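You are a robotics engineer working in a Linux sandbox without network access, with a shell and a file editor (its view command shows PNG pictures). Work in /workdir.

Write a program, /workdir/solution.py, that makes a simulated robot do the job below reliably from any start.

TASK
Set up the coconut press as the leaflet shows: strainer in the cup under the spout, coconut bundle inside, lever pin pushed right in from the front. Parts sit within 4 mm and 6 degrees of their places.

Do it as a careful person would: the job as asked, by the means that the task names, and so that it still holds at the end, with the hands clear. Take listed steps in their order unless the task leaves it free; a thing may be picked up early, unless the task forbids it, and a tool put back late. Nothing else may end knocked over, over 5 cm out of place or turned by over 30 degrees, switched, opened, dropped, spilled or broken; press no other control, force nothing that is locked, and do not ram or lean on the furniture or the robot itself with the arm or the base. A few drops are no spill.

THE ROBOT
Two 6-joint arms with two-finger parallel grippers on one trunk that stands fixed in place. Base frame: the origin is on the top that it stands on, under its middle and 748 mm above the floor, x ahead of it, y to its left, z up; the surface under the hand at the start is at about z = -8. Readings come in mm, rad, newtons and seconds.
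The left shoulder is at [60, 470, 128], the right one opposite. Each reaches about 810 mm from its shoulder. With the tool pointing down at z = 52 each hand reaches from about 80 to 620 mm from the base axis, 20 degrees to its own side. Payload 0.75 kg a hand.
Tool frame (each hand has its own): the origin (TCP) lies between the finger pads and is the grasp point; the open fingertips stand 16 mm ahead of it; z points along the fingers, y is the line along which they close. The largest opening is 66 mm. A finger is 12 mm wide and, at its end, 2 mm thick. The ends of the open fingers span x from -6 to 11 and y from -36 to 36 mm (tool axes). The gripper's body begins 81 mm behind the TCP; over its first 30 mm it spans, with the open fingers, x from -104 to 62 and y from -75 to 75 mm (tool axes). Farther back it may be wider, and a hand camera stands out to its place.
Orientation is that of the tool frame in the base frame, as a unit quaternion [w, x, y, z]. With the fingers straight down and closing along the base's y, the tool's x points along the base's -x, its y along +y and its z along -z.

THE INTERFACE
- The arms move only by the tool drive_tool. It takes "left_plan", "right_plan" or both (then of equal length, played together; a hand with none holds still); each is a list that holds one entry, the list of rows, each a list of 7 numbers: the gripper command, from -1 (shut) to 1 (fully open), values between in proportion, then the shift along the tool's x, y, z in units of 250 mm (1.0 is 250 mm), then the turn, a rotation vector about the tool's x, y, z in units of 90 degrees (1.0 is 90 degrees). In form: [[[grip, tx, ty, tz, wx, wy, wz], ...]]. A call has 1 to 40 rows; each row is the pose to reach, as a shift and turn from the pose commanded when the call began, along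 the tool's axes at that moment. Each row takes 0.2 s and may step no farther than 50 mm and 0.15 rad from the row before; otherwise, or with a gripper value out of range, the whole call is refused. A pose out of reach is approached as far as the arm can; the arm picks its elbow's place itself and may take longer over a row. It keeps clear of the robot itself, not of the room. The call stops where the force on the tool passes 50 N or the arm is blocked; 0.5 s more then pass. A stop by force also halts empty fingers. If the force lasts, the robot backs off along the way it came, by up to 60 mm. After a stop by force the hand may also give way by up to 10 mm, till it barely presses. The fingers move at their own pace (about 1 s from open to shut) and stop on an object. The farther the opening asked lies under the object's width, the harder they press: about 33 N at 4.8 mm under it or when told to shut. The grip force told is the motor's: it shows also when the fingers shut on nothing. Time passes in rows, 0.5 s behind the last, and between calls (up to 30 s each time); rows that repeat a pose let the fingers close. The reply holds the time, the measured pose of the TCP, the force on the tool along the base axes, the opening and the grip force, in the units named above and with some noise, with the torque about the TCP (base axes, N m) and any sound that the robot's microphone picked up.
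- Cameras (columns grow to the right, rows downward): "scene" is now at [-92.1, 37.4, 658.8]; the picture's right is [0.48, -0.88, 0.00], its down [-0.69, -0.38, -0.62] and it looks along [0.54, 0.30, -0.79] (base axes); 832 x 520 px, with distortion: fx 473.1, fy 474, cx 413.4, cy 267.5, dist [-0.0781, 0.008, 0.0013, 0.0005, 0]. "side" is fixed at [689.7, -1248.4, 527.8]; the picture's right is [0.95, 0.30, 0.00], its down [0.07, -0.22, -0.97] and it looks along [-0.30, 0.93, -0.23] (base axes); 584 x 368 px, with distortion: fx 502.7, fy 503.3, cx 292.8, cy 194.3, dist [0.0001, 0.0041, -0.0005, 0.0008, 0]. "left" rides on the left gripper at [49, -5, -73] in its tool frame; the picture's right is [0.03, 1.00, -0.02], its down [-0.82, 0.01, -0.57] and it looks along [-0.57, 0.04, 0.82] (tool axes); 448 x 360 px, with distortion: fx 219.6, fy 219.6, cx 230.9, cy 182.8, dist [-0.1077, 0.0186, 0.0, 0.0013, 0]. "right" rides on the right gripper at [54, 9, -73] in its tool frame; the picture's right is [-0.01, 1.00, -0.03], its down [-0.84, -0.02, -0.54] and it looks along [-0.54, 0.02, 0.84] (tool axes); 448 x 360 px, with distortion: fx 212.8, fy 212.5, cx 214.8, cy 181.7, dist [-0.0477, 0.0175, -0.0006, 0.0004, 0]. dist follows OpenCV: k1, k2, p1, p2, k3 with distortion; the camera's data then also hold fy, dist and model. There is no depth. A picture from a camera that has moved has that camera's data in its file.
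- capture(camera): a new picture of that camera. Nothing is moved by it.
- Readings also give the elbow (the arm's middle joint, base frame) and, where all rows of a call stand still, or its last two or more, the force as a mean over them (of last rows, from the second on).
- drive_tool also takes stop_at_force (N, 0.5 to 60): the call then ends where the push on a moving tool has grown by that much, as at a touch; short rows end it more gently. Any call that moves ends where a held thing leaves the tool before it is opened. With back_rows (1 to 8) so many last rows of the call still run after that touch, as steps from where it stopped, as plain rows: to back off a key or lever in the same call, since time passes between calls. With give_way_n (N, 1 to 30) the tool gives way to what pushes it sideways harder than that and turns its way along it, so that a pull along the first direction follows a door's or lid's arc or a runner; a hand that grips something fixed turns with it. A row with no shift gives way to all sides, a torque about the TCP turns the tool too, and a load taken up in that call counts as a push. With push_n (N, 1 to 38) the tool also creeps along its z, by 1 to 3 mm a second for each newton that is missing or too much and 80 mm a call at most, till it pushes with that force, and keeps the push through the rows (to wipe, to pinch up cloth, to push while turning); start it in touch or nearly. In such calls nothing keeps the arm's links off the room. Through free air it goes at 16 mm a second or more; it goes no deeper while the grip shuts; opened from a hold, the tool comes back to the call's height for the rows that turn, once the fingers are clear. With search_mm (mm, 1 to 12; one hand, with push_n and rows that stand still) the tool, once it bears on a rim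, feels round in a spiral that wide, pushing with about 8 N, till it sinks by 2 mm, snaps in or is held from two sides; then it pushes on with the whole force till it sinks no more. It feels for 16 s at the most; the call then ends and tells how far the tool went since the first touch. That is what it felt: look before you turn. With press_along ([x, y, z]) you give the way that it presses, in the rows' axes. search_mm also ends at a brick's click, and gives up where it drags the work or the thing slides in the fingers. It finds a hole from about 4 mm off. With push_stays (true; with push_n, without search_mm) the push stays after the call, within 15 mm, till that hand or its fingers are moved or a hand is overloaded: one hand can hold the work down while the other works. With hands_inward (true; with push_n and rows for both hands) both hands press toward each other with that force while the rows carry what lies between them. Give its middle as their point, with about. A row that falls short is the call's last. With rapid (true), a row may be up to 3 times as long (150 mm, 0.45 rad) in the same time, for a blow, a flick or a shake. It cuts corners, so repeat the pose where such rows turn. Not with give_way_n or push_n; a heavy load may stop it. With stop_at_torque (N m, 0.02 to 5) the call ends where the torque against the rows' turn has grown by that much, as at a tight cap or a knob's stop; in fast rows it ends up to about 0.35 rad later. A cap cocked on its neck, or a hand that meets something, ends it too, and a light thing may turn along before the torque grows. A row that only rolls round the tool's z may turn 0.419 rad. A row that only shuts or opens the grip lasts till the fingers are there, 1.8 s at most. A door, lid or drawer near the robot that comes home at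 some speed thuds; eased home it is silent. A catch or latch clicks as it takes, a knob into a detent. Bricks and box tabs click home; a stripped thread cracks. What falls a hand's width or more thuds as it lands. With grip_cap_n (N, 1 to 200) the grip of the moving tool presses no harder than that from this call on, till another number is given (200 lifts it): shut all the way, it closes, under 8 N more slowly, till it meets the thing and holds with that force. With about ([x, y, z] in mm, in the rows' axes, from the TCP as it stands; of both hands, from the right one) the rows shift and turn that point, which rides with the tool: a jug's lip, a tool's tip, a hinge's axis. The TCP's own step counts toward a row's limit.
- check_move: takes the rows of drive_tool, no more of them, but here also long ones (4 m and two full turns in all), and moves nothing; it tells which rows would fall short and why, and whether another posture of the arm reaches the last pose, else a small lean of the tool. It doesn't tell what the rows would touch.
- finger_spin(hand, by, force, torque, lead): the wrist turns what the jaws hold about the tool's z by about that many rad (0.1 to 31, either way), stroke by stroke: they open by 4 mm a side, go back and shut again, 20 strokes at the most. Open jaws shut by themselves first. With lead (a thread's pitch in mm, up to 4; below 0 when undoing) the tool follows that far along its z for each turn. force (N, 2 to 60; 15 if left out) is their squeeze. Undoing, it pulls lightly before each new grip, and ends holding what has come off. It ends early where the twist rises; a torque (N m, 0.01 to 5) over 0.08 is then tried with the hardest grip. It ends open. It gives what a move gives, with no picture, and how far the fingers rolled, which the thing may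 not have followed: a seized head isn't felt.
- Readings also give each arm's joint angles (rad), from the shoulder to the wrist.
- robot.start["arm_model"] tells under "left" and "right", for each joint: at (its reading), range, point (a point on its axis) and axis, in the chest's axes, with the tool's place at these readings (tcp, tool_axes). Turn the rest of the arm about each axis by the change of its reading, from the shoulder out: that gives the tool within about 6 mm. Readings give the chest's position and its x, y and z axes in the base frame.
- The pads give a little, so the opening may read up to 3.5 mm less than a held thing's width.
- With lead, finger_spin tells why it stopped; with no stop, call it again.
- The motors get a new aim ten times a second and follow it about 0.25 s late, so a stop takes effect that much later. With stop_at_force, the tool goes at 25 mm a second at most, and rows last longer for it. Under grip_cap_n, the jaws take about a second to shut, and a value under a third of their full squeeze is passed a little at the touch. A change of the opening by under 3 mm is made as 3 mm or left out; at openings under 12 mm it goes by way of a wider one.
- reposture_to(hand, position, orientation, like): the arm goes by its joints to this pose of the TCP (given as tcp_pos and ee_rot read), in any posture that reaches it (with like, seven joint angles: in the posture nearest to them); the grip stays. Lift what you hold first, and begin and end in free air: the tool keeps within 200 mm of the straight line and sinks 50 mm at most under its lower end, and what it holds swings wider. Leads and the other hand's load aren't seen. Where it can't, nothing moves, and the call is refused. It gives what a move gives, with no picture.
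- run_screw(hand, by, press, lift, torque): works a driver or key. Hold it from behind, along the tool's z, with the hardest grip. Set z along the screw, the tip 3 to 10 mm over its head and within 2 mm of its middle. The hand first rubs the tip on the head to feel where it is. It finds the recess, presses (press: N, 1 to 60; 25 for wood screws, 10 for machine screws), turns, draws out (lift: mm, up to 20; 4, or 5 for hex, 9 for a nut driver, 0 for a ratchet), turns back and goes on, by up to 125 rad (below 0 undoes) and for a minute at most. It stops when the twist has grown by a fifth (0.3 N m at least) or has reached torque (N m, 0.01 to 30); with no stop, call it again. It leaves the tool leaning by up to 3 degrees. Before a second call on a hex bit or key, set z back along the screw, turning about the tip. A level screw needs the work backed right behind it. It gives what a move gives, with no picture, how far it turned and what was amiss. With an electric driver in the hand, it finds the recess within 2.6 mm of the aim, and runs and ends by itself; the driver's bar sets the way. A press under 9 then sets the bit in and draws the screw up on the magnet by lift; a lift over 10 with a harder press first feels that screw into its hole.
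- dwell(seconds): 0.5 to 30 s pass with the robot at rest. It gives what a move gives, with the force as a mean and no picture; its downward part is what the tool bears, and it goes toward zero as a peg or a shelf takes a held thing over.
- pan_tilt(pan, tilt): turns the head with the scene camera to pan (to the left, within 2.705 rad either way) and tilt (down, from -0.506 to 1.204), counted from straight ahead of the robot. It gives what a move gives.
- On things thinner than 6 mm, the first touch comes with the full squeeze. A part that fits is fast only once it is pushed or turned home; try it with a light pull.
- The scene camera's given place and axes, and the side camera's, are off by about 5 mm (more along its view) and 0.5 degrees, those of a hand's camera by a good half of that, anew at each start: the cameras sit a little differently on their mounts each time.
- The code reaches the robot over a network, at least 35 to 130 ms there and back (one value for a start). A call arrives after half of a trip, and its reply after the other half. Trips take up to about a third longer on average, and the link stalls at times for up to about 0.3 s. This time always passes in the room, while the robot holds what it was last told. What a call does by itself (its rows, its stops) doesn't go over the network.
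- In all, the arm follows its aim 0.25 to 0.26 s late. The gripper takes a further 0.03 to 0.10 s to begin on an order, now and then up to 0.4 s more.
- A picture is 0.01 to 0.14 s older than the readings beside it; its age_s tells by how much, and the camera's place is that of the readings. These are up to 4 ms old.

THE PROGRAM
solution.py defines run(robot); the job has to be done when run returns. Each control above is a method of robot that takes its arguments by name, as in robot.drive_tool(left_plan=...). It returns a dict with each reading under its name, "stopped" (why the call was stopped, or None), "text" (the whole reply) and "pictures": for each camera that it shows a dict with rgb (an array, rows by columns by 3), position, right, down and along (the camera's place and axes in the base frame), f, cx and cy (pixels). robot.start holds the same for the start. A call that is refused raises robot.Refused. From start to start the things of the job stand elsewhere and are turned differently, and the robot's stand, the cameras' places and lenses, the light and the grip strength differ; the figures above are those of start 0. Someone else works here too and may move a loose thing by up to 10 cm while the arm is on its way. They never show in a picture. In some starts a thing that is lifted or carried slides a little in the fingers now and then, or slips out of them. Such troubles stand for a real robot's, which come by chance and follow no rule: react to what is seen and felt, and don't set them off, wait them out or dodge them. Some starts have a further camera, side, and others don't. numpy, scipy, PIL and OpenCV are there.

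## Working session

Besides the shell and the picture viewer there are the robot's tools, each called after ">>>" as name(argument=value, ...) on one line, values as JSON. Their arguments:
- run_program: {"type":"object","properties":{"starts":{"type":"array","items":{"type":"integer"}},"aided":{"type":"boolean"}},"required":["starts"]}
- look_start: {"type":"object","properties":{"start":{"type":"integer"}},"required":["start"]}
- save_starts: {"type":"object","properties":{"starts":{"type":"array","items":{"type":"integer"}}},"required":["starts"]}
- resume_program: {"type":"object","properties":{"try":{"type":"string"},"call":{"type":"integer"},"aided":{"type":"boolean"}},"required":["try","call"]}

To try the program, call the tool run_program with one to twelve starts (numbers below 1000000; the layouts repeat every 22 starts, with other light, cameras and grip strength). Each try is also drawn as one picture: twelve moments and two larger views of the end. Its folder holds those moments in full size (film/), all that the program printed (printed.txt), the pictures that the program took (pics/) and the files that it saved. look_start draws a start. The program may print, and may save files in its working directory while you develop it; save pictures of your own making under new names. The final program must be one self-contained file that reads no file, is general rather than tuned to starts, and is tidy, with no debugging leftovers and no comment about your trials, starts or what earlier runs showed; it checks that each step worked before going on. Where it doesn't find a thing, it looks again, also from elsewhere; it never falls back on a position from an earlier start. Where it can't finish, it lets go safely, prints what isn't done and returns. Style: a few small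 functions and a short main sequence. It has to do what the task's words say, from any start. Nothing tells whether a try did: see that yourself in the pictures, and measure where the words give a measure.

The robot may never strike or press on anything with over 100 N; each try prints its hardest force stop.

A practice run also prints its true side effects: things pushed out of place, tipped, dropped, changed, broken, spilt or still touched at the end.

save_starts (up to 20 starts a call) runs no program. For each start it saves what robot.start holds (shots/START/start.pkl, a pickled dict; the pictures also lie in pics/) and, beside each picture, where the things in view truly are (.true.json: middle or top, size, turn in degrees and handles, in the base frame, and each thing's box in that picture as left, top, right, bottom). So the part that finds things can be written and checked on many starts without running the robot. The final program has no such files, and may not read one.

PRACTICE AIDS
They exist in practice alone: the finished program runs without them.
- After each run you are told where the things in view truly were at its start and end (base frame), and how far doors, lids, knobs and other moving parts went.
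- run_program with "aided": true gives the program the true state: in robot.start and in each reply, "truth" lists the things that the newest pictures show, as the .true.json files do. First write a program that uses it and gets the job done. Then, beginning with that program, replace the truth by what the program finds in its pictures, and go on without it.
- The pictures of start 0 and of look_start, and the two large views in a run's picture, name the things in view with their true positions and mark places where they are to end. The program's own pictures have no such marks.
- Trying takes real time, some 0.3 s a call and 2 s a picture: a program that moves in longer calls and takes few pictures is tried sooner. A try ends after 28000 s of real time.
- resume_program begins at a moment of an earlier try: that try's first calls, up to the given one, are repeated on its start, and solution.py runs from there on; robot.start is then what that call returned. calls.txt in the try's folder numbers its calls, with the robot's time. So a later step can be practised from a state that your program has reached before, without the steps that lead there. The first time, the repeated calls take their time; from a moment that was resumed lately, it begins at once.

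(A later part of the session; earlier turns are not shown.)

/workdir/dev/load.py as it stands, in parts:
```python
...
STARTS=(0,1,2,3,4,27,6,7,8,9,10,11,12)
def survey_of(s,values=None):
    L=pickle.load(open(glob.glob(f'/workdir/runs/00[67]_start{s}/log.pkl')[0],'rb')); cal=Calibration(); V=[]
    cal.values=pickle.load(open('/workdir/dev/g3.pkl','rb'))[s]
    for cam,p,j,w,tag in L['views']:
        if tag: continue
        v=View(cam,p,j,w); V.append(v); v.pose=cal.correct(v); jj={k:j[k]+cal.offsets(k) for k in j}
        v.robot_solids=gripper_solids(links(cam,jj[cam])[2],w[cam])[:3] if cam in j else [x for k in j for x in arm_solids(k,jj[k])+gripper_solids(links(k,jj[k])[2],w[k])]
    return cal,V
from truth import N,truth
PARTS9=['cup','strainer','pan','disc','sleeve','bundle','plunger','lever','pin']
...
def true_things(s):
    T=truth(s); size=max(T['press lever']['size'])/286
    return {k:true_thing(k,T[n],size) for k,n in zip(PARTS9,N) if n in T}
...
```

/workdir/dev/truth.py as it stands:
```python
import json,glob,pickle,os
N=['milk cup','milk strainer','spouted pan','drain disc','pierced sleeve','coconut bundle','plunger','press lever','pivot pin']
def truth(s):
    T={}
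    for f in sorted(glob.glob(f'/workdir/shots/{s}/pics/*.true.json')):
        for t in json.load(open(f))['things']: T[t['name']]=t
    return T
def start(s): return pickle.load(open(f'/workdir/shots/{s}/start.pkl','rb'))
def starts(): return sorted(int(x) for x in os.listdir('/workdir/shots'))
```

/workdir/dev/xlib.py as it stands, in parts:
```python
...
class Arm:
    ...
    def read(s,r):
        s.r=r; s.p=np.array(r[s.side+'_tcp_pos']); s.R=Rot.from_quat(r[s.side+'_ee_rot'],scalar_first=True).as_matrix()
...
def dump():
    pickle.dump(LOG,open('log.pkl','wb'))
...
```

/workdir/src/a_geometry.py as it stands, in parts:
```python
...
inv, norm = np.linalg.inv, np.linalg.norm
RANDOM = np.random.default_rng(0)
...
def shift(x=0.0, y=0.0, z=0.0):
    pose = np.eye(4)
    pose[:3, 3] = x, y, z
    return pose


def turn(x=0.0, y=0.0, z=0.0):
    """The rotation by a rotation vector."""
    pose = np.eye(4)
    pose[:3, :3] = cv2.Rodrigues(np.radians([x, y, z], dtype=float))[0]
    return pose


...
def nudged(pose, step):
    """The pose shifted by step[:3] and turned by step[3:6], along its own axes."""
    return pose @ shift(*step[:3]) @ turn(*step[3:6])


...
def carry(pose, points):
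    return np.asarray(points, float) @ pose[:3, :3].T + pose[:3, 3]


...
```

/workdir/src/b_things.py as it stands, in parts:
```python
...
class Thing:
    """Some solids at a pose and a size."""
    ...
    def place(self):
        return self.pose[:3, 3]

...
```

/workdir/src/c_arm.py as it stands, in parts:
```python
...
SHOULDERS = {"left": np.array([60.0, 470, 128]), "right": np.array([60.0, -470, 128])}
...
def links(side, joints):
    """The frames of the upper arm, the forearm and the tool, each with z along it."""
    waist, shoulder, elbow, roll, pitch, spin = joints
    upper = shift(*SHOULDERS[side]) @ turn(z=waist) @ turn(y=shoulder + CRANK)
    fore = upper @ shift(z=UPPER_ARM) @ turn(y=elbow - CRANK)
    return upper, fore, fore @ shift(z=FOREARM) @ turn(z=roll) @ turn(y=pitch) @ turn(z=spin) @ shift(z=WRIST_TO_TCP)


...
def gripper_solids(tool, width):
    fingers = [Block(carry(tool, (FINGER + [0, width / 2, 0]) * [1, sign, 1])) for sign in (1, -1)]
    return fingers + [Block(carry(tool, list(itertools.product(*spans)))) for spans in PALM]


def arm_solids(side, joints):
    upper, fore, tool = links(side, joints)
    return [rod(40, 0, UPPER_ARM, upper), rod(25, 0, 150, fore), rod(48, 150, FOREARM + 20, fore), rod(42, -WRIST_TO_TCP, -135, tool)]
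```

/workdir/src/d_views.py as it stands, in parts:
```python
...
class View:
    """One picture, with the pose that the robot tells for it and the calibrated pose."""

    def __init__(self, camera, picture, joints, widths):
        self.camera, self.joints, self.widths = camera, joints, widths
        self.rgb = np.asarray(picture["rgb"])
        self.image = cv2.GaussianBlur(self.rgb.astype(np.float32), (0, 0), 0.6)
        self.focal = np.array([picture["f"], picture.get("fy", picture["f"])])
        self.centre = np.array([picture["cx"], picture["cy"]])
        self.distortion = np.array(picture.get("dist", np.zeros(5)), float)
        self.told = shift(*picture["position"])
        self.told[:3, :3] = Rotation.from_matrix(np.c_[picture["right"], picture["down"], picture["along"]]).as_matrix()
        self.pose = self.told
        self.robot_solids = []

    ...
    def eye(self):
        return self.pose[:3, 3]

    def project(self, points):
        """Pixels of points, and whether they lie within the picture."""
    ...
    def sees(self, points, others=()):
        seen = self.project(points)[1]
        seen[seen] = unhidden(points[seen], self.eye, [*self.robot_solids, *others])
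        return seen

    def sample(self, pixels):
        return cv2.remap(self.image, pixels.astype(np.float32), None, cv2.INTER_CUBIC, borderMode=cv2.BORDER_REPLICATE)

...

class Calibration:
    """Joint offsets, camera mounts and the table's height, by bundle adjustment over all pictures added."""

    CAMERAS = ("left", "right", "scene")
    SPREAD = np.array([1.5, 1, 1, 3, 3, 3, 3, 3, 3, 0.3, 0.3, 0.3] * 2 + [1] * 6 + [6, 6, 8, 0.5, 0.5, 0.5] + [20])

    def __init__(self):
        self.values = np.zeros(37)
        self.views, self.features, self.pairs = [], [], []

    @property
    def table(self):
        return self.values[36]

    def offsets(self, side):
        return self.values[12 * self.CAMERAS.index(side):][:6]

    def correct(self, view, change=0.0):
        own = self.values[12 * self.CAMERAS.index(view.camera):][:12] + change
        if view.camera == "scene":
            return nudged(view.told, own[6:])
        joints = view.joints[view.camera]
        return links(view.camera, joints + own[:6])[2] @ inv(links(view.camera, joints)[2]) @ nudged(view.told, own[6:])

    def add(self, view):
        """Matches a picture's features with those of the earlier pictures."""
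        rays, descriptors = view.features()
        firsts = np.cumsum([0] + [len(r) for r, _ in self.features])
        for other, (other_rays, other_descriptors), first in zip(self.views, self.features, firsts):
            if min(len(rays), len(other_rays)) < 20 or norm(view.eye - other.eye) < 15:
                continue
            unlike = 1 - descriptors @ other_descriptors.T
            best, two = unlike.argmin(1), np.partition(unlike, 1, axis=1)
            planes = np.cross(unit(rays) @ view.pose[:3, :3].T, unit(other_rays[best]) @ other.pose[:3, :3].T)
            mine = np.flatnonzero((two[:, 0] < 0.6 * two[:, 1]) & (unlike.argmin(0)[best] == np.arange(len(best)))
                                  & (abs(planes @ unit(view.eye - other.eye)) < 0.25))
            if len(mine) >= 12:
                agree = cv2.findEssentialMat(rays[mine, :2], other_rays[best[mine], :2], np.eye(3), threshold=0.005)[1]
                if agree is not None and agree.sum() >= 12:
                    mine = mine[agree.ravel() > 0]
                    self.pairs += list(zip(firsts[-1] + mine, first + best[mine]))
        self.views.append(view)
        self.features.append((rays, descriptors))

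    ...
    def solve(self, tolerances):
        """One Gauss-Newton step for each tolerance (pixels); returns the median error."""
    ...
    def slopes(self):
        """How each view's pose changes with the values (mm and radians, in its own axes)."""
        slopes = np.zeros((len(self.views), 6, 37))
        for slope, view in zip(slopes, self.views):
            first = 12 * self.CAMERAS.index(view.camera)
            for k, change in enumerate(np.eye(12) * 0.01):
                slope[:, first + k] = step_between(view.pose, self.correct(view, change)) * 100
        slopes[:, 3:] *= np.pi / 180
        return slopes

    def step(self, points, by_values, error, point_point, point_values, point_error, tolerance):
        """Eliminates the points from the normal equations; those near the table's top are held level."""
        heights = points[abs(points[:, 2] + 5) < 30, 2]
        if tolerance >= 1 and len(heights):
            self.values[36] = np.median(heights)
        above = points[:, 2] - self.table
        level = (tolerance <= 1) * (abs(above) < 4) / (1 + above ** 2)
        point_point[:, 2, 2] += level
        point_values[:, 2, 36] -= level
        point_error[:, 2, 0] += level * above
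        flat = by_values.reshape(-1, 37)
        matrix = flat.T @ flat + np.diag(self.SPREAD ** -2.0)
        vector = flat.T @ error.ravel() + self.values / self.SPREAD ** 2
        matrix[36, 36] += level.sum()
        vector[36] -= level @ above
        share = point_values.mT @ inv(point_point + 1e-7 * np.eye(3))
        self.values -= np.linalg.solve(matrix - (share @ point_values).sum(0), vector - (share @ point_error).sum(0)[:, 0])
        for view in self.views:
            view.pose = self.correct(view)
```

```bash
cd /workdir/dev && cat > fing.py <<'E'
from load import *
from scipy.optimize import least_squares
D=[]
for s in STARTS:
    cal,V=survey_of(s)
    for side in SHOULDERS:
        W=[v for v in V if v.camera==side]; v=W[0]; tool=links(side,v.joints[side]+cal.offsets(side))[2]
        g=np.median([w.rgb.mean(2) for w in W],0).astype(np.float32); g=cv2.resize(g,None,fx=8,fy=8,interpolation=cv2.INTER_CUBIC)
        v.pose=inv(tool)@v.pose; wd=np.mean([w.widths[side] for w in W]); pts=[]
        for sg in (1,-1):
            c=v.project(np.array([2,sg*wd/2,16.]))[0]; r=g[int(c[1]-20)*8:int(c[1]+20)*8,int(c[0]-20)*8:int(c[0]+20)*8]; thr=(np.percentile(r,12)+np.percentile(r,60))/2
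            q=(np.vstack(cv2.findContours((g<thr).astype(np.uint8),cv2.RETR_LIST,cv2.CHAIN_APPROX_NONE)[0])[:,0]+.5)/8-.5
            pts.append(q[norm(q-c,axis=1)<50][::10])
        D.append((s,side,v,wd,pts)); v.image=None
def lines(p,wd,sg):
    xb,xf,xb2,toe,xf2,th,th2=p
    return (np.array([[xb2,toe,-14],[xb,0,16],[xf,0,16],[xf,th,16],[xf2,th2,-14]])+[0,wd/2,0])*[1,sg,1]
def res1(p,d,t):
    s,side,v,wd,pts=d; out=[]
    for sg,q in zip((1,-1),pts):
        u=v.project(lines(p,wd,sg)+t)[0]; a=u[:-1]; e=u[1:]-a; k=np.clip(((q[:,None]-a)*e).sum(2)/(e*e).sum(1),0,1); dd=norm(q[:,None]-a-k[...,None]*e,axis=2); j=dd.argmin(1)
        w=q-a[j]; out.append(dd.min(1)*np.sign(e[j,0]*w[:,1]-e[j,1]*w[:,0]))
    return np.concatenate(out)
p0=np.array([-3,9,-18,4,20,1,13.])
def res(x): return np.concatenate([res1(x[:7],d,t) for d,t in zip(D,x[7:].reshape(-1,3))]+[x[7:]*.03,(x[:7]-p0)*.01])
x=np.r_[p0,np.zeros(3*len(D))]
for fs in (2,.3): x=least_squares(res,x,loss='cauchy',f_scale=fs,max_nfev=25).x
print(x[:7]); t=x[7:].reshape(-1,3); print(t.mean(0),t.std(0))
for d,k in zip(D,t): print(d[0],d[1],'%.1f'%d[3],d[2].eye.round(0),k,'%.2f'%np.median(abs(res1(x[:7],d,k))))
E
python fing.py
```

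```text
[ -1.46  15.58 -10.97   2.34  10.14 -20.27  28.23]
[ 0.02  0.28 -0.26] [0.58 0.48 0.52]
0 left 65.9 [ 50.  -2. -75.] [-0.04  1.26  0.34] 0.12
0 right 65.9 [ 53.   7. -74.] [ 0.2   0.48 -0.69] 0.20
1 left 66.0 [ 46.  -0. -73.] [-0.02 -0.01 -0.16] 0.18
1 right 66.0 [ 52.  -2. -76.] [ 0.72  0.05 -0.34] 0.66
2 left 66.0 [ 56.  -0. -76.] [-0.07 -0.08  0.37] 0.21
2 right 66.0 [ 49.   3. -73.] [ 0.22 -0.18 -0.93] 0.15
3 left 65.9 [ 48.  -0. -69.] [0.39 0.65 0.22] 0.50
3 right 65.9 [ 50.  -1. -67.] [-0.15 -0.5  -0.06] 0.23
4 left 66.1 [ 57.  -4. -76.] [-0.54 -0.25  0.5 ] 0.40
4 right 66.1 [ 55.  -4. -71.] [-0.06  0.23 -0.51] 0.26
27 left 66.1 [ 45.  -5. -74.] [-1.1  -0.34 -0.36] 0.25
27 right 66.1 [ 46.  11. -67.] [-0.45  0.36  0.25] 0.41
6 left 65.9 [ 48.  -8. -70.] [ 1.38  0.31 -0.17] 0.22
6 right 65.9 [ 51.  -2. -74.] [ 0.23 -0.27 -0.93] 0.20
7 left 66.1 [ 53.   3. -74.] [-0.92  0.95 -0.86] 0.26
7 right 66.1 [ 48.   2. -70.] [-0.14  0.48  0.46] 0.29
8 left 66.0 [ 56.  -2. -79.] [-0.07  0.59  0.54] 0.19
8 right 66.0 [ 49.   1. -75.] [ 0.16  0.4  -0.77] 0.36
9 left 66.0 [ 43.  -8. -71.] [-1.5   0.34 -0.82] 0.15
9 right 66.0 [ 49.  -1. -69.] [-0.27  0.34 -0.01] 0.13
10 left 66.0 [ 46.  -3. -69.] [ 0.28  0.03 -0.23] 0.64
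10 right 66.0 [ 55.   1. -78.] [ 0.32  1.09 -0.01] 0.23
11 left 66.0 [ 48.  -4. -74.] [ 0.52  0.64 -0.35] 0.14
11 right 66.0 [ 51.  -3. -77.] [ 0.61 -0.42 -1.18] 0.13
12 left 65.9 [ 44.  -8. -70.] [0.41 1.11 0.07] 0.19
12 right 65.9 [ 49.   6. -73.] [ 0.47 -0.08 -1.11] 0.18
```

```bash
cd /workdir/dev && cat > g4.py <<'E'
from load import *
src=open('../src/d_views.py').read()
src=src[src.index('class Calibration'):].replace('class Calibration','class Cal2').replace('37','61').replace('36','60').replace('12 * self','20 * self').replace('[:12]','[:20]').replace('np.eye(12)','np.eye(20)').replace('own[6:]','own[6:12]')
src=src.replace("[1.5, 1, 1, 3, 3, 3, 3, 3, 3, 0.3, 0.3, 0.3] * 2 + [1] * 6 + [6, 6, 8, 0.5, 0.5, 0.5] + [20]","([1.5, 1, 1, 3, 3, 3, 3, 3, 3, 0.3, 0.3, 0.3]+EX) * 2 + [1] * 6 + [6, 6, 8, 0.5, 0.5, 0.5] + [1]*8+[20]")
src=src.replace("return links(view.camera, joints + own[:6])[2] @","S=shift(*SHOULDERS[view.camera]); u,f,_=links(view.camera,joints); return shift(*(u[:3,2]*own[18]+f[:3,2]*own[19]))@nudged(S,own[12:18])@inv(S)@links(view.camera, joints + own[:6])[2] @")
for s in (0,1,3,7,10):
  for EX in ([1e-3]*8,[6]*3+[1e-3]*5,[6]*3+[.5,.5,1e-3]+[2,2]):
    exec(src); _,V=survey_of(s); cal=Cal2()
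    for v in V: cal.add(v)
    for v in V: v.pose=v.told
    e=cal.solve((30,20,10,6,4,4,2.5,2.5,1.5,1.5,1,.7,.6,.6,.6))
    T=true_things(s); d=[fit(T[k],V,(5,5,3,0,0,2))[0].place-T[k].place for k in ('cup','sleeve','lever','pin')]
    print(s,'%.3f'%e,len(cal.points),'%.1f'%cal.table,cal.values[12:20],cal.values[32:40],*np.round(d,1))
E
python g4.py
```

```text
0 0.274 578 -4.6 [-0.  0. -0.  0.  0.  0. -0. -0.] [-0. -0.  0.  0. -0. -0. -0. -0.] [2.9 1.7 0.7] [3.3 2.3 4. ] [4.2 0.5 0. ] [5.5 2.6 3.2]
0 0.235 601 -5.9 [-8.51  1.9  -1.21 -0.    0.    0.    0.   -0.  ] [-6.18 -2.05  1.5   0.    0.   -0.   -0.   -0.  ] [-2.1  1.6  1.7] [-4.3  4.3  2.1] [-2.9  2.6  2.1] [-2.1  3.6  1.9]
0 0.231 608 -5.5 [-8.14  0.92  0.25 -0.09  0.31  0.   -1.16 -1.41] [-7.25 -0.51  1.38  0.2   0.08 -0.   -1.39 -1.57] [-3.2  1.   2.2] [-6.2  2.1  1.9] [-4.4  2.3  2.8] [-4.3  3.5  2.2]
1 0.295 379 -6.3 [-0.  0.  0.  0. -0. -0. -0. -0.] [-0. -0. -0. -0.  0. -0. -0. -0.] [ 8.2  0.9 -0.2] [ 9.4  0.1 -0.9] [ 8.7 -0.2  0.5] [ 6.8 -1.2  0.5]
1 0.229 416 -7.1 [-12.03   1.54   0.27   0.    -0.    -0.    -0.     0.  ] [-6.37 -0.68 -1.22  0.   -0.    0.    0.    0.  ] [-1.8  2.2  1. ] [-1.1  2.6 -1.7] [-1.6  1.5 -0.8] [-1.7  1.2 -0.8]
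1 0.227 419 -5.1 [-14.19  -0.23   0.42   0.18  -0.19  -0.    -1.17  -0.53] [-5.72  1.65 -0.85  0.14 -0.19  0.   -1.01 -0.4 ] [-3.2  1.6  2.8] [-3.5  2.9  0.3] [-2.5  2.6  0.8] [-2.2  3.4  0.6]
3 0.294 379 -2.9 [ 0.  0.  0.  0. -0.  0. -0. -0.] [ 0. -0.  0.  0.  0. -0. -0. -0.] [ 0.6 -2.2  0.1] [ 0.8 -4.  -2.8] [-0.1 -2.2 -2.5] [-4.  -1.3 -1.2]
3 0.279 383 -1.0 [ 2.25  1.61  2.85 -0.   -0.    0.    0.   -0.  ] [ 3.75 -3.8   2.58  0.    0.   -0.   -0.   -0.  ] [ 2.5 -1.3  1.6] [ 3.4 -3.5 -0.6] [ 1.9 -2.  -0.3] [-1.5 -2.2  0.2]
3 0.272 380 1.9 [-0.83  0.31  3.7  -0.09 -0.26  0.   -1.41 -1.5 ] [ 5.08 -0.07  3.37  0.34 -0.21 -0.   -2.47 -2.02] [-0.  -1.5  4.1] [-1.4 -3.1  2.6] [-1.1 -0.9  2.5] [-4.5  0.5  2.8]
7 0.307 330 -6.6 [ 0.  0. -0.  0.  0.  0. -0.  0.] [ 0.  0.  0.  0. -0.  0. -0. -0.] [-6.2  3.7  4.3] [-7.5  8.3  2.9] [-3.1  4.   3.6] [2.1 6.9 2.9]
7 0.277 338 -7.0 [ 8.1   3.13 -0.99 -0.    0.    0.   -0.    0.  ] [-2.21  1.03  0.74  0.   -0.   -0.    0.   -0.  ] [-0.4  4.7  4.1] [-0.6  6.   4.7] [0.9 3.6 2.6] [2.6 4.2 3.1]
7 0.260 348 -6.6 [ 8.55  1.32  1.21 -0.2   0.6   0.   -2.86 -1.43] [-6.89  3.65  1.18  0.09  0.06 -0.   -1.14 -1.15] [-3.1  2.7  4.6] [-4.5  2.3  4.2] [-2.5  3.   3.5] [-2.5  4.4  3.1]
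10 0.228 451 -10.8 [ 0. -0. -0.  0.  0. -0. -0.  0.] [ 0.  0.  0.  0. -0. -0.  0.  0.] [ 1.2 -0.3 -2.1] [-1.1 -0.4 -4.3] [ 0.6 -0.9 -1.5] [-0.5 -0.1 -2.7]
10 0.224 452 -10.6 [ 1.22 -1.26 -0.5   0.   -0.   -0.   -0.    0.  ] [ 0.08 -1.62  1.94  0.   -0.   -0.    0.   -0.  ] [ 2.2 -1.7 -2.2] [-0.5 -2.  -4.2] [ 1.5 -2.  -1.6] [ 0.  -1.6 -2.4]
10 0.212 460 -7.4 [-0.88 -1.82  0.68  0.07 -0.27 -0.   -1.04 -0.97] [ 0.78  1.08  0.58  0.24 -0.95 -0.   -1.53 -1.19] [ 0.5 -1.1  0. ] [-1.4  1.  -0.5] [ 0.6 -1.1  0.5] [0.1 1.  0.3]
```

```bash
cd /workdir && python - <<'E'
p='/workdir/src/d_views.py'; s=open(p).read()
i=s.index('class Calibration')
s=s[:i]+'''class Calibration:
    """The errors of the camera mounts, joints and arm bases, by bundle adjustment over some pictures."""

    FIRST = {"left": 0, "right": 15, "scene": 30}
    SPREAD = np.r_[np.tile(np.r_[[3] * 3, [0.3] * 3, 1.5, 1, 1, [3] * 3, 5, 5, 2], 2), 6, 6, 8, [0.5] * 12, 1000]

    def __init__(self):
        self.values = np.zeros(len(self.SPREAD))
        self.views, self.features, self.pairs, self.points = [], [], [], np.zeros((0, 3))

    @property
    def table(self):
        return self.values[-1]

    def errors(self, camera, change=0.0):
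        """Those of the mount, the joints and the base."""
        return np.split(self.values[self.FIRST[camera]:][:15] + change, [6, 12])

    def correct(self, view, change=0.0):
        mount, offsets, base = self.errors(view.camera, change)
        if view.joints is None:
            return nudged(view.told, mount)
        told, true = links(view.camera, view.joints)[2], links(view.camera, view.joints + offsets)[2]
        return shift(*base) @ true @ inv(told) @ nudged(view.told, mount)

'''+s[s.index('    def add(self, view)'):]
s=s.replace("np.zeros((len(self.views), 6, 37))","np.zeros((len(self.views), 6, len(self.values)))").replace('''            first = 12 * self.CAMERAS.index(view.camera)
            for k, change in enumerate(np.eye(12) * 0.01):
                slope[:, first + k]''','''            for k, change in enumerate(np.eye(15) * 0.01, self.FIRST[view.camera]):
                slope[:, k]''')
s=s.replace('self.values[36]','self.values[-1]').replace('[:, 2, 36]','[:, 2, -1]').replace('matrix[36, 36]','matrix[-1, -1]').replace('vector[36]','vector[-1]')
s=s.replace('''    def __init__(self, camera, picture, joints, widths):
        self.camera, self.joints, self.widths = camera, joints, widths
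''','''    def __init__(self, camera, picture, joints):
        self.camera, self.joints = camera, joints
''')
open(p,'w').write(s)
p='/workdir/dev/load.py'; s=open(p).read()
i=s.index('def survey_of'); j=s.index('from truth import')
s=s[:i]+'''def survey_of(s,fresh=False):
    L=pickle.load(open(glob.glob(f'/workdir/runs/00[67]_start{s}/log.pkl')[0],'rb')); cal=Calibration(); V=[]
    if not fresh: cal.values,cal.points=pickle.load(open('/workdir/dev/g3.pkl','rb'))[s]
    for cam,p,j,w,tag in L['views']:
        if tag: continue
        v=View(cam,p,j.get(cam)); v.widths=w; V.append(v); v.pose=cal.correct(v); jj={k:j[k]+cal.errors(k)[1] for k in j}
        v.tools={k:shift(*cal.errors(k)[2])@links(k,jj[k])[2] for k in j}
        v.robot_solids=gripper_solids(v.tools[cam],w[cam])[:3] if cam in j else [x for k in j for x in arm_solids(k,jj[k])+gripper_solids(v.tools[k],w[k])]
    return cal,V
'''+s[j:]
open(p,'w').write(s)
E
cd dev && cat > g3.py <<'E'
from load import *
out={}
for s in STARTS:
    cal,V=survey_of(s,True)
    for v in V: cal.add(v)
    e=cal.solve((30,20,10,6,4,3,2,1.5,1.2,1,.7,.6,.6)); T=true_things(s)
    F=[fit(T[k],V,(5,5,3,0,0,2,.01))[0] for k in ('cup','sleeve','lever','pin')]
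    print(s,'%.2f'%e,len(cal.points),'table err %.1f'%(cal.table-T['cup'].place[2]),*[(f.place-T[k].place).round(1) for f,k in zip(F,('cup','sleeve','lever','pin'))],'%.3f'%(F[2].size/T['cup'].size),cal.errors('left')[2].round(),cal.errors('right')[2].round())
    out[s]=cal.values,cal.points
pickle.dump(out,open('g3.pkl','wb'))
E
python g3.py; sed -i 's/tool=links(side,v.joints\[side\]+cal.offsets(side))\[2\]/tool=v.tools[side]/; s/xb,xf,xb2,toe,xf2,th,th2=p/xb,xf,xb2,toe,xf2,th,th2=p; th=1.; xf2=18./; s/max_nfev=25/max_nfev=60/' fing.py; python fing.py | head -12
```

```text
Traceback (most recent call last):
  File "/workdir/dev/g3.py", line 6, in <module>
    e=cal.solve((30,20,10,6,4,3,2,1.5,1.2,1,.7,.6,.6)); T=true_things(s)
  File "/workdir/src/d_views.py", line 151, in solve
    self.step(points, by_values, error, total(by_point.mT @ by_point), total(by_point.mT @ by_values),
    ~~~~~~~~~^^^^^^^^^^^^^^^^^^^^^^^^^^^^^^^^^^^^^^^^^^^^^^^^^^^^^^^^^^^^^^^^^^^^^^^^^^^^^^^^^^^^^^^^^
  File "/workdir/src/d_views.py", line 177, in step
    flat = by_values.reshape(-1, 37)
ValueError: cannot reshape array of size 291732 into shape (37)
Traceback (most recent call last):
  File "/workdir/dev/fing.py", line 5, in <module>
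    cal,V=survey_of(s)
          ~~~~~~~~~^^^
  File "/workdir/dev/load.py", line 21, in survey_of
    if not fresh: cal.values,cal.points=pickle.load(open('/workdir/dev/g3.pkl','rb'))[s]
                  ^^^^^^^^^^^^^^^^^^^^^
ValueError: too many values to unpack (expected 2)
```

```bash
cd /workdir/dev && sed -i 's/by_values.reshape(-1, 37)/by_values.reshape(-1, len(self.values))/' ../src/d_views.py && python g3.py;  python fing.py | head -12
```

```text
0 0.24 651 table err 1.2 [-2.2  2.3  1.5] [-4.8  5.7  2.3] [-2.8  3.   1.9] [-1.6  4.7  1.8] 0.996 [-9.  3. -1.] [-5. -1.  1.]
1 0.23 456 table err -0.5 [-1.9  2.3  1.4] [-1.1  2.6 -1.6] [-1.4  1.9 -0.5] [-1.7  1.6 -0.2] 1.000 [-12.   2.   0.] [-7. -0. -1.]
2 0.27 541 table err 0.4 [ 0.7 -3.4  1. ] [ 0.9 -3.9 -0.7] [ 0.2 -3.3  0. ] [ 0.4 -4.1  0.3] 1.000 [ 1. -4.  0.] [-0. -2. -0.]
3 0.27 327 table err -2.2 [ 2.3 -0.6 -1. ] [ 3.2 -2.5 -3.2] [ 1.9 -1.3 -2.4] [-1.  -1.4 -2. ] 1.000 [2. 2. 0.] [ 4. -4.  0.]
4 0.25 568 table err -2.0 [ 1.2 -2.9 -1.2] [ 1.1 -4.8 -3.7] [ 1.5 -3.6 -0.4] [-2.  -4.  -1.1] 1.004 [ 4. -5. -1.] [ 4. -6.  0.]
27 0.24 441 table err 1.0 [1.5 2.  1.8] [1.5 3.  0.6] [1.6 1.  0.7] [1.2 2.6 1.1] 0.997 [3. 0. 0.] [1. 1. 0.]
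6 0.28 477 table err -1.8 [-2.2  3.1 -1. ] [-3.8  6.5 -0.4] [-2.4  2.8 -1.8] [-0.5  4.  -1.4] 1.000 [-8.  2.  1.] [-8. -1. -2.]
7 0.28 334 table err 1.9 [-0.5  4.8  3.6] [-0.8  6.4  2.8] [1.2 3.7 2.3] [3.4 4.4 2.8] 0.999 [ 8.  3. -0.] [-1.  1.  0.]
8 0.24 378 table err 0.7 [ 1.6 -0.6  1.3] [ 1.2 -0.6  2.2] [ 1.7 -1.2  0.7] [0.9 0.4 1.2] 0.999 [-4.  4. -1.] [2. 2. 2.]
9 0.23 353 table err -0.1 [ 2.  -1.1 -0.2] [ 1.8 -1.  -1. ] [ 2.6 -0.7  0.2] [ 1.6 -0.9 -0.9] 0.997 [ 4.  1. -1.] [5. 2. 1.]
10 0.22 451 table err -4.2 [ 2.1 -1.9 -3.5] [-0.7 -2.4 -4.8] [ 1.4 -2.2 -2.1] [-0.2 -2.  -3.1] 1.000 [ 1. -1. -1.] [-0. -2.  1.]
11 0.25 418 table err -0.1 [-2.5  3.5  1.7] [-0.4  3.3 -1.9] [-1.5  1.9 -0.2] [-1.9  2.8  0.3] 0.998 [-3.  3. -0.] [-3. -0. -0.]
12 0.25 604 table err -0.7 [ 1.8  1.1 -0.1] [1.1 2.5 0.1] [2.  1.5 0. ] [ 2.   1.6 -0.7] 1.003 [13.  6.  1.] [ 1.  1. -1.]
[ 2.44 12.35 -7.91  2.77 20.    1.   15.72]
[-3.92  0.32 -0.13] [0.41 0.52 0.45]
0 left 65.9 [ 49.  -2. -75.] [-4.28  1.14  0.16] 0.13
0 right 65.9 [ 53.   7. -74.] [-3.79  0.82 -0.11] 0.19
1 left 66.0 [ 45.  -0. -73.] [-4.47 -0.13 -0.04] 0.12
1 right 66.0 [ 52.  -2. -75.] [-3.55  0.57  0.25] 0.44
2 left 66.0 [ 56.   0. -76.] [-3.95  0.2   0.22] 0.17
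2 right 66.0 [ 50.   3. -73.] [-3.65 -0.27 -1.2 ] 0.10
3 left 65.9 [ 48.  -1. -69.] [-3.56 -0.01  0.19] 1.83
3 right 65.9 [ 50.  -1. -67.] [-4.01 -0.17 -0.04] 0.22
4 left 66.1 [ 57.  -4. -76.] [-4.51 -0.33  0.25] 0.29
4 right 66.1 [ 55.  -4. -71.] [-3.89  0.34 -0.31] 0.16
```

```bash
cd /workdir/dev && cat > t.py <<'E'
from load import *
import collections
G=np.stack(np.meshgrid(np.arange(100,500,8.),np.arange(-200,550,8.),[0.],indexing='ij'),-1).reshape(-1,3)
D=collections.defaultdict(list); FIT={}
def lg(c): c=np.log(c+8); return np.stack([c[...,0]-c[...,1],c[...,2]-c[...,1],c[...,1]],-1)
for s in STARTS:
    cal,V=survey_of(s); T=true_things(s)
    for v in V: v.tab=np.median(v.sample(v.project(G[v.sees(G)])[0][None])[0],0)
    if s in(0,7): print([(v.camera[0],*v.tab.round().astype(int).tolist()) for v in V])
    F=FIT[s]={k:fit(th,V,(4,4,3,0,0,2),[o for o in T.values() if o is not th])[0] for k,th in T.items()}
    for k,(r,z) in dict(cup=(27,44),strainer=(27,22),pan=(40,15),disc=(26,12),sleeve=(27,75),bundle=(22,32),plunger=(16,20),lever=(6,0),pin=(8,0)).items():
        d=RANDOM.uniform(-r,r,(300,3))*[1,1,0]; P=carry(F[k].frame,d[norm(d,axis=1)<r]+[0,0,z])
        c=[(lg(v.sample(v.project(P)[0][None])[0])-lg(v.tab)).mean(0) for v in V if v.sees(P).all()]
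        D[k].append(np.r_[np.median(c,0),len(c)])
for k,v in D.items(): v=np.array(v); print(k,v.mean(0),v.min(0),v.max(0))
pickle.dump({s:{k:(t.pose,t.size) for k,t in F.items()} for s,F in FIT.items()},open('fit.pkl','wb'))
E
python t.py
```

```text
[('l', 157, 154, 112), ('l', 179, 175, 128), ('l', 177, 173, 129), ('l', 174, 168, 125), ('l', 158, 153, 111), ('l', 165, 161, 119), ('l', 158, 152, 111), ('l', 174, 170, 126), ('r', 166, 150, 120), ('r', 168, 153, 121), ('r', 173, 156, 125), ('r', 180, 164, 133), ('r', 173, 156, 125), ('r', 168, 152, 121), ('s', 114, 109, 89), ('s', 116, 111, 90)]
[('l', 165, 154, 104), ('l', 148, 138, 92), ('l', 184, 168, 115), ('l', 170, 156, 108), ('l', 152, 126, 85), ('l', 157, 138, 91), ('l', 149, 129, 86), ('l', 172, 159, 109), ('r', 151, 142, 115), ('r', 168, 157, 131), ('r', 182, 165, 135), ('r', 213, 196, 161), ('r', 147, 131, 105), ('r', 155, 141, 115), ('s', 178, 163, 119), ('s', 174, 159, 116)]
cup [-0.06  0.15 -0.04  6.15] [-0.11  0.06 -0.15  3.  ] [-0.01  0.26  0.07  8.  ]
strainer [-0.53 -0.08 -0.21  6.92] [-0.66 -0.17 -0.28  6.  ] [-0.39 -0.01 -0.12  8.  ]
pan [-0.08  0.22  0.15  6.15] [-0.13  0.14 -0.13  2.  ] [-0.02  0.33  0.39  9.  ]
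disc [ 0.14 -0.5   0.1   7.38] [ 0.01 -0.89 -0.08  4.  ] [ 0.28 -0.06  0.22 11.  ]
sleeve [-0.03  0.07 -0.96  6.23] [-0.11 -0.12 -1.21  1.  ] [ 0.03  0.2  -0.71 10.  ]
bundle [-0.04  0.18  0.36  6.92] [-0.1   0.07  0.22  3.  ] [ 0.02  0.3   0.47 11.  ]
plunger [ 0.15 -0.28 -0.38  8.77] [ 0.08 -0.57 -0.58  5.  ] [ 0.23 -0.14 -0.11 12.  ]
lever [ 0.65  0.06 -0.42  7.69] [ 0.53 -0.36 -0.58  5.  ] [ 0.76  0.37 -0.27  9.  ]
pin [ 0.15 -0.82 -0.23  9.92] [ 0.05 -1.27 -0.49  8.  ] [ 0.23 -0.56  0.04 11.  ]
```

```bash
cd /workdir && cat > src/f_find.py <<'E'


# ---------------------------------------------------------------- finding things on the table

# Log red/green, log blue/green and log green, less those of the table; the radius and height of that patch.
TINTS = {"press": (0.3, -0.05, -0.55, 30, 92), "cup": (-0.06, 0.15, -0.04, 24, 44), "strainer": (-0.53, -0.08, -0.2, 24, 22),
         "pan": (-0.08, 0.22, 0.1, 35, 15), "disc": (0.14, -0.5, 0.1, 22, 12), "sleeve": (-0.03, 0.07, -0.9, 24, 75),
         "bundle": (-0.04, 0.18, 0.36, 19, 32), "plunger": (0.15, -0.3, -0.35, 15, 20), "lever": (0.65, 0, -0.42, 5, 0),
         "pin": (0.15, -0.85, -0.23, 7, 0), "bottle": (0.3, 0.8, -0.9, 10, 191)}


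def tint_of(rgb):
    return np.log(np.maximum(rgb, 0) + 8) @ np.array([[1, 0, 0], [-1, -1, 1], [0, 1, 0]], np.float32)


class Sweep:
    """Pictures laid onto level planes over the table: what lies in such a plane agrees between them."""

    CELL, CORNER, CELLS = 2.0, np.array([-90.0, -400]), np.array([400, 570])

    def __init__(self, views, table, table_tints):
        self.views, self.table, self.table_tints, self.planes = views, table, table_tints, {}

    def plane(self, height):
        """The mean edge direction (at twice its angle) and the mean tint at this height."""
        level = int(round(height / 5))
        if level not in self.planes:
            xs, ys = (corner + self.CELL * np.arange(2, cells, 5) for corner, cells in zip(self.CORNER, self.CELLS))
            grid = np.stack(np.meshgrid(xs, ys, self.table + 5 * level, indexing="ij"), -1)[:, :, 0]
            edges, tints, count = 0, 0, 0.01
            for view in self.views:
                laid = view.sample(cv2.resize(view.project(grid)[0], self.CELLS[::-1]))
                seen = view.sees(grid.reshape(-1, 3)).reshape(grid.shape[:2])
                seen = cv2.resize(seen.astype(np.float32), self.CELLS[::-1]) > 0.9
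                slope = ((cv2.Sobel(laid, -1, 0, 1) + 1j * cv2.Sobel(laid, -1, 1, 0)) ** 2) @ np.ones(3, np.float32)
                edges, count = edges + seen * slope / (abs(slope) + 2500), count + seen
                tints = tints + seen[..., None] * (tint_of(laid) - self.table_tints[view.camera])
            self.planes[level] = (edges / (count + 0.7)).astype(np.complex64), (tints / count[..., None]).astype(np.float32)
        return self.planes[level]

    def agreement(self, cells, points, tangents):
        """How well a shape's level edges match, with its origin at each of the cells."""
        steps = np.round(points[:, :2] / self.CELL).astype(int) @ [self.CELLS[1], 1]
        turns = -(tangents @ [1, -1j, 0]) ** 2
        return sum((self.plane(z)[0].take(cells + step, mode="wrap") * np.complex64(t)).real
                   for z, step, t in zip(points[:, 2], steps, turns)) / max(len(points), 1)

    def guesses(self, name, thing, allowed):
        """The likeliest poses of a thing that rests as it does now; `allowed` tells for places if it may be there."""
        *tint, radius, height = TINTS[name]
        thing = thing.at(shift(*-thing.place[:2], -thing.hull[:, 2].min()) @ thing.pose)
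        points, tangents = thing.edges(np.array([1.0, 1, 5000]), 5)
        level = np.flatnonzero(abs(tangents[:, 2]) < 0.3)
        level = RANDOM.permutation(level)[:100]
        points, tangents = points[level], tangents[level]
        rings = abs((points * tangents)[:, :2].sum(1)) < 0.01
        cells = np.flatnonzero(allowed(self.places(np.arange(self.CELLS.prod()))))
        patches = cv2.blur(self.plane(carry(thing.frame, [0, 0, height])[2])[1], (radius, radius)).reshape(-1, 3)[cells]
        likeness = 0.3 / (1 + (((patches - tint) / [0.2, 0.45, 0.45]) ** 2).sum(1))
        best = np.argsort(-likeness - (rings.sum() > 10) * self.agreement(cells, points[rings], tangents[rings]))[:3000]
        cells, likeness = cells[best], likeness[best]
        yaws = [0] if rings.all() else np.arange(0, 360, 250 / norm(points[:, :2], axis=1).max())
        scores = np.array([self.agreement(cells, carry(turn(z=yaw), points), carry(turn(z=yaw), tangents)) for yaw in yaws])
        yaws, scores, places = np.take(yaws, scores.argmax(0)), scores.max(0) + likeness, self.places(cells)
        while scores.max() > 0.25:
            k = scores.argmax()
            yield thing.at(shift(*places[k]) @ turn(z=yaws[k]) @ thing.pose), scores[k], likeness[k]
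            scores[norm(places - places[k], axis=1) < 25] = 0

    def places(self, cells):
        return np.c_[np.transpose(np.unravel_index(cells, self.CELLS)) * self.CELL + self.CORNER, np.full(len(cells), self.table)]
E
cd dev && cat > f1.py <<'E'
from load import *
FIT=pickle.load(open('fit.pkl','rb'))
G=np.stack(np.meshgrid(np.arange(100,500,8.),np.arange(-200,550,8.),[0.],indexing='ij'),-1).reshape(-1,3)
for s in map(int,sys.argv[1:]):
    cal,V=survey_of(s); t=time.time(); size=FIT[s]['cup'][1]
    tt={c:np.median(tint_of(np.vstack([v.sample(v.project(G[v.sees(G)])[0][None])[0] for v in V if v.camera==c])),0) for c in('left','right','scene')}
    sw=Sweep(V,cal.table,tt); out=[]
    for k in SHAPES:
        o=k[:3]
        for th,sc,li in itertools.islice(sw.guesses(k,Thing(SHAPES[k],size=1 if k=='bottle' else size),lambda p:p[:,0]>-50),2):
            f,sup=fit(th,V,(3,3,1.5,0,0,2)); b=truth(s).get('washing-up liquid')
            e=f.place[:2].round() if k=='press' else (f.place[:2]-(b['centre'][:2] if b else 0)).round() if k=='bottle' else '%.0f'%norm((f.place-FIT[s][k][0][:3,3])[:2])
            o+=' %s(%.2f %.2f %.2f)'%(e,sc-li,li,sup)
        out.append(o)
    print(s,'%.0fs'%(time.time()-t),len(sw.planes),' | '.join(out).replace('0.','.'))
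E
(python f1.py 0 1 2 3 4 27 > /tmp/o1 &  python f1.py 6 7 8 9 10 11 12 > /tmp/o2; wait; cat /tmp/o1 /tmp/o2)
```

```text
0 20s 22 pre [335. 168.](.57 .20 .61) [ 418. -343.](.11 .29 .12) | cup 0(.51 .29 .55) 386(.30 .21 .20) | str 0(.65 .25 .59) 270(.47 .02 .42) | pan 0(.56 .28 .58) 264(.33 .24 .33) | dis 0(.63 .29 .75) 251(.38 .03 .34) | sle 0(.52 .27 .59) 726(.20 .23 .20) | bun 0(.67 .29 .44) 380(.30 .17 .26) | plu 0(.46 .30 .60) 364(.27 .23 .28) | lev 0(.65 .27 .69) 25(.60 .28 .52) | pin 0(.53 .29 .52) 176(.30 .22 .23) | bot [ 596. -175.](.44 .20 .49) [ 39. 203.](.36 .03 .12)
1 19s 21 pre [297. 138.](.57 .19 .59) [248. 14.](.15 .26 .12) | cup 0(.50 .26 .55) 429(.28 .22 .17) | str 0(.65 .22 .58) 195(.53 .02 .43) | pan 0(.54 .24 .53) 278(.47 .25 .41) | dis 0(.60 .19 .71) 270(.40 .04 .31) | sle 0(.60 .25 .56) 486(.26 .09 .19) | bun 0(.57 .20 .42) 232(.18 .26 .20) | plu 0(.38 .19 .50) 371(.45 .04 .32) | lev 0(.66 .16 .64) 25(.56 .21 .45) | pin 0(.54 .16 .50) 86(.31 .17 .26) | bot [-1.  2.](.46 .18 .63) [-371.  517.](.38 .04 .11)
2 20s 21 pre [331. 17.](.58 .21 .59) [ 334. -388.](.13 .29 .09) | cup 0(.54 .28 .51) 435(.33 .19 .21) | str 0(.66 .28 .58) 219(.48 .02 .41) | pan 0(.55 .24 .52) 607(.28 .25 .31) | dis 0(.61 .23 .70) 201(.42 .03 .38) | sle 0(.59 .28 .55) 483(.20 .21 .15) | bun 0(.60 .27 .48) 254(.22 .27 .11) | plu 0(.39 .23 .52) 369(.45 .03 .30) | lev 0(.69 .18 .69) 35(.62 .21 .45) | pin 0(.45 .17 .40) 459(.45 .10 .35) | bot [ . -4.](.45 .28 .54) [-503. -474.](.42 .03 .11)
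3 20s 22 pre [339. 164.](.52 .15 .56) [ 195. -40.](.14 .25 .10) | cup 0(.55 .26 .56) 667(.17 .30 .16) | str 0(.64 .23 .56) 168(.49 .02 .42) | pan 0(.48 .26 .50) 297(.34 .28 .33) | dis 0(.51 .26 .66) 176(.44 .03 .40) | sle 0(.43 .27 .51) 922(.11 .27 .12) | bun 0(.57 .30 .45) 425(.28 .21 .28) | plu 0(.47 .19 .60) 381(.43 .04 .30) | lev 0(.66 .27 .61) 26(.59 .25 .46) | pin 0(.44 .27 .36) 235(.25 .18 .24) | bot [688. 481.](.33 .16 .48) [ 613. -376.](.27 .06 .11)
4 21s 21 pre [332. 129.](.53 .16 .54) [ 468. -323.](.10 .29 .08) | cup 0(.48 .28 .48) 413(.28 .24 .14) | str 0(.67 .22 .55) 263(.48 .02 .40) | pan 0(.52 .27 .53) 331(.42 .29 .33) | dis 0(.42 .18 .54) 423(.41 .04 .34) | sle 0(.48 .29 .46) 696(.13 .27 .10) | bun 0(.59 .24 .37) 735(.14 .29 .16) | plu 0(.43 .27 .57) 175(.46 .04 .30) | lev 0(.71 .25 .57) 24(.64 .23 .44) | pin 0(.50 .20 .42) 93(.35 .16 .21) | bot [671. 421.](.30 .16 .47) [612.  58.](.27 .03 .12)
27 19s 23 pre [341. 201.](.57 .15 .63) [ 343. -386.](.13 .28 .11) | cup 0(.56 .30 .61) 835(.26 .26 .25) | str 0(.63 .27 .62) 512(.48 .04 .28) | pan 0(.57 .23 .58) 619(.29 .25 .29) | dis 0(.45 .25 .61) 411(.37 .03 .36) | sle 0(.60 .27 .60) 804(.17 .23 .18) | bun 0(.65 .30 .54) 587(.25 .28 .25) | plu 0(.46 .25 .61) 113(.44 .03 .37) | lev 0(.64 .22 .65) 26(.57 .22 .50) | pin 0(.42 .20 .45) 327(.39 .09 .35) | bot [1. 3.](.36 .17 .59) [ 138. -899.](.35 .03 .21)
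6 20s 22 pre [372. 138.](.49 .25 .52) [352. 139.](.16 .25 .20) | cup 0(.51 .28 .51) 393(.29 .24 .16) | str 0(.64 .21 .51) 125(.44 .02 .38) | pan 0(.56 .29 .49) 283(.46 .26 .38) | dis 0(.58 .25 .61) 129(.42 .03 .37) | sle 1(.44 .26 .50) 662(.17 .23 .16) | bun 0(.58 .23 .42) 179(.33 .11 .21) | plu 0(.33 .21 .46) 365(.33 .15 .36) | lev 0(.65 .24 .60) 25(.59 .23 .43) | pin 0(.55 .20 .52) 336(.41 .09 .24) | bot [ 656. -166.](.49 .22 .46) [ 631. -16.](.31 .04 .27)
7 20s 21 pre [365.  98.](.50 .19 .48) [344.   9.](.12 .26 .09) | cup 0(.54 .27 .43) 404(.37 .17 .20) | str 0(.64 .23 .48) 452(.57 .03 .28) | pan 0(.46 .28 .41) 300(.43 .30 .38) | dis 0(.55 .27 .61) 233(.41 .03 .31) | sle 0(.52 .28 .44) 987(.11 .27 .12) | bun 0(.61 .29 .42) 403(.31 .18 .26) | plu 0(.45 .23 .50) 178(.46 .05 .22) | lev 0(.68 .26 .55) 27(.56 .28 .42) | pin 0(.45 .23 .44) 330(.35 .23 .38) | bot [ 574. -267.](.54 .17 .47) [ 562. -263.](.28 .03 .34)
8 19s 21 pre [279. 112.](.59 .12 .59) [ 372. -397.](.11 .23 .08) | cup 0(.55 .27 .52) 212(.37 .14 .28) | str 0(.66 .28 .60) 269(.54 .03 .45) | pan 0(.48 .28 .53) 343(.38 .26 .37) | dis 0(.63 .23 .67) 316(.31 .13 .32) | sle 0(.51 .24 .63) 524(.11 .28 .08) | bun 0(.60 .27 .45) 433(.29 .19 .27) | plu 0(.36 .24 .51) 278(.31 .24 .27) | lev 0(.67 .21 .62) 24(.60 .21 .47) | pin 0(.47 .23 .47) 308(.30 .26 .26) | bot [ 45. 245.](.39 .03 .11) [  5. -93.](.30 .05 .15)
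9 20s 21 pre [364. 166.](.57 .19 .61) [ 289. -315.](.15 .25 .10) | cup 0(.51 .27 .54) 433(.33 .21 .17) | str 0(.64 .30 .57) 584(.49 .04 .26) | pan 0(.52 .25 .54) 228(.33 .25 .31) | dis 0(.35 .13 .65) 113(.39 .03 .34) | sle 0(.56 .28 .53) 849(.12 .24 .15) | bun 0(.63 .26 .46) 386(.17 .28 .10) | plu 0(.49 .26 .60) 577(.17 .29 .13) | lev 0(.67 .17 .68) 25(.63 .17 .53) | pin 0(.60 .28 .59) 207(.40 .08 .25) | bot [ 1. -1.](.41 .11 .58) [  52. -133.](.24 .10 .13)
10 22s 22 pre [335. 169.](.56 .17 .61) [353. 175.](.22 .18 .19) | cup 0(.48 .23 .57) 384(.23 .25 .17) | str 0(.67 .29 .59) 248(.48 .02 .44) | pan 0(.52 .26 .60) 294(.39 .29 .43) | dis 0(.39 .20 .54) 429(.32 .17 .33) | sle 0(.53 .27 .54) 485(.10 .28 .13) | bun 0(.51 .18 .39) 402(.15 .27 .13) | plu 0(.49 .22 .65) 262(.27 .28 .28) | lev 0(.71 .18 .69) 29(.65 .19 .52) | pin 0(.52 .18 .54) 122(.32 .22 .22) | bot [ 57. -248.](.49 .21 .56) [ 63. -358.](.35 .04 .15)
11 18s 22 pre [298. 158.](.61 .18 .63) [ 399. -385.](.11 .29 .09) | cup 0(.49 .29 .52) 409(.33 .21 .22) | str 0(.71 .24 .61) 259(.51 .02 .46) | pan 0(.53 .28 .51) 356(.31 .27 .43) | dis 0(.57 .23 .64) 274(.45 .02 .40) | sle 0(.62 .21 .55) 676(.17 .25 .16) | bun 0(.68 .27 .48) 410(.30 .14 .31) | plu 0(.39 .27 .52) 336(.32 .24 .30) | lev 0(.71 .28 .72) 24(.63 .28 .53) | pin 0(.46 .28 .44) 322(.45 .18 .28) | bot [1. 4.](.47 .16 .60) [ 18. -103.](.39 .04 .20)
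12 12s 20 pre [336. 173.](.56 .15 .60) [ 412. -326.](.11 .28 .09) | cup 0(.49 .29 .54) 853(.23 .27 .18) | str 0(.67 .28 .58) 245(.50 .02 .43) | pan 0(.48 .27 .54) 339(.26 .24 .34) | dis 0(.58 .28 .72) 144(.42 .02 .41) | sle 0(.50 .27 .62) 578(.14 .24 .10) | bun 0(.58 .30 .45) 268(.16 .26 .12) | plu 0(.42 .27 .59) 383(.30 .18 .29) | lev 0(.64 .24 .69) 28(.56 .24 .49) | pin 0(.54 .28 .49) 371(.24 .28 .24) | bot [603.  87.](.33 .02 .16) [ 593. -378.](.27 .06 .19)
```

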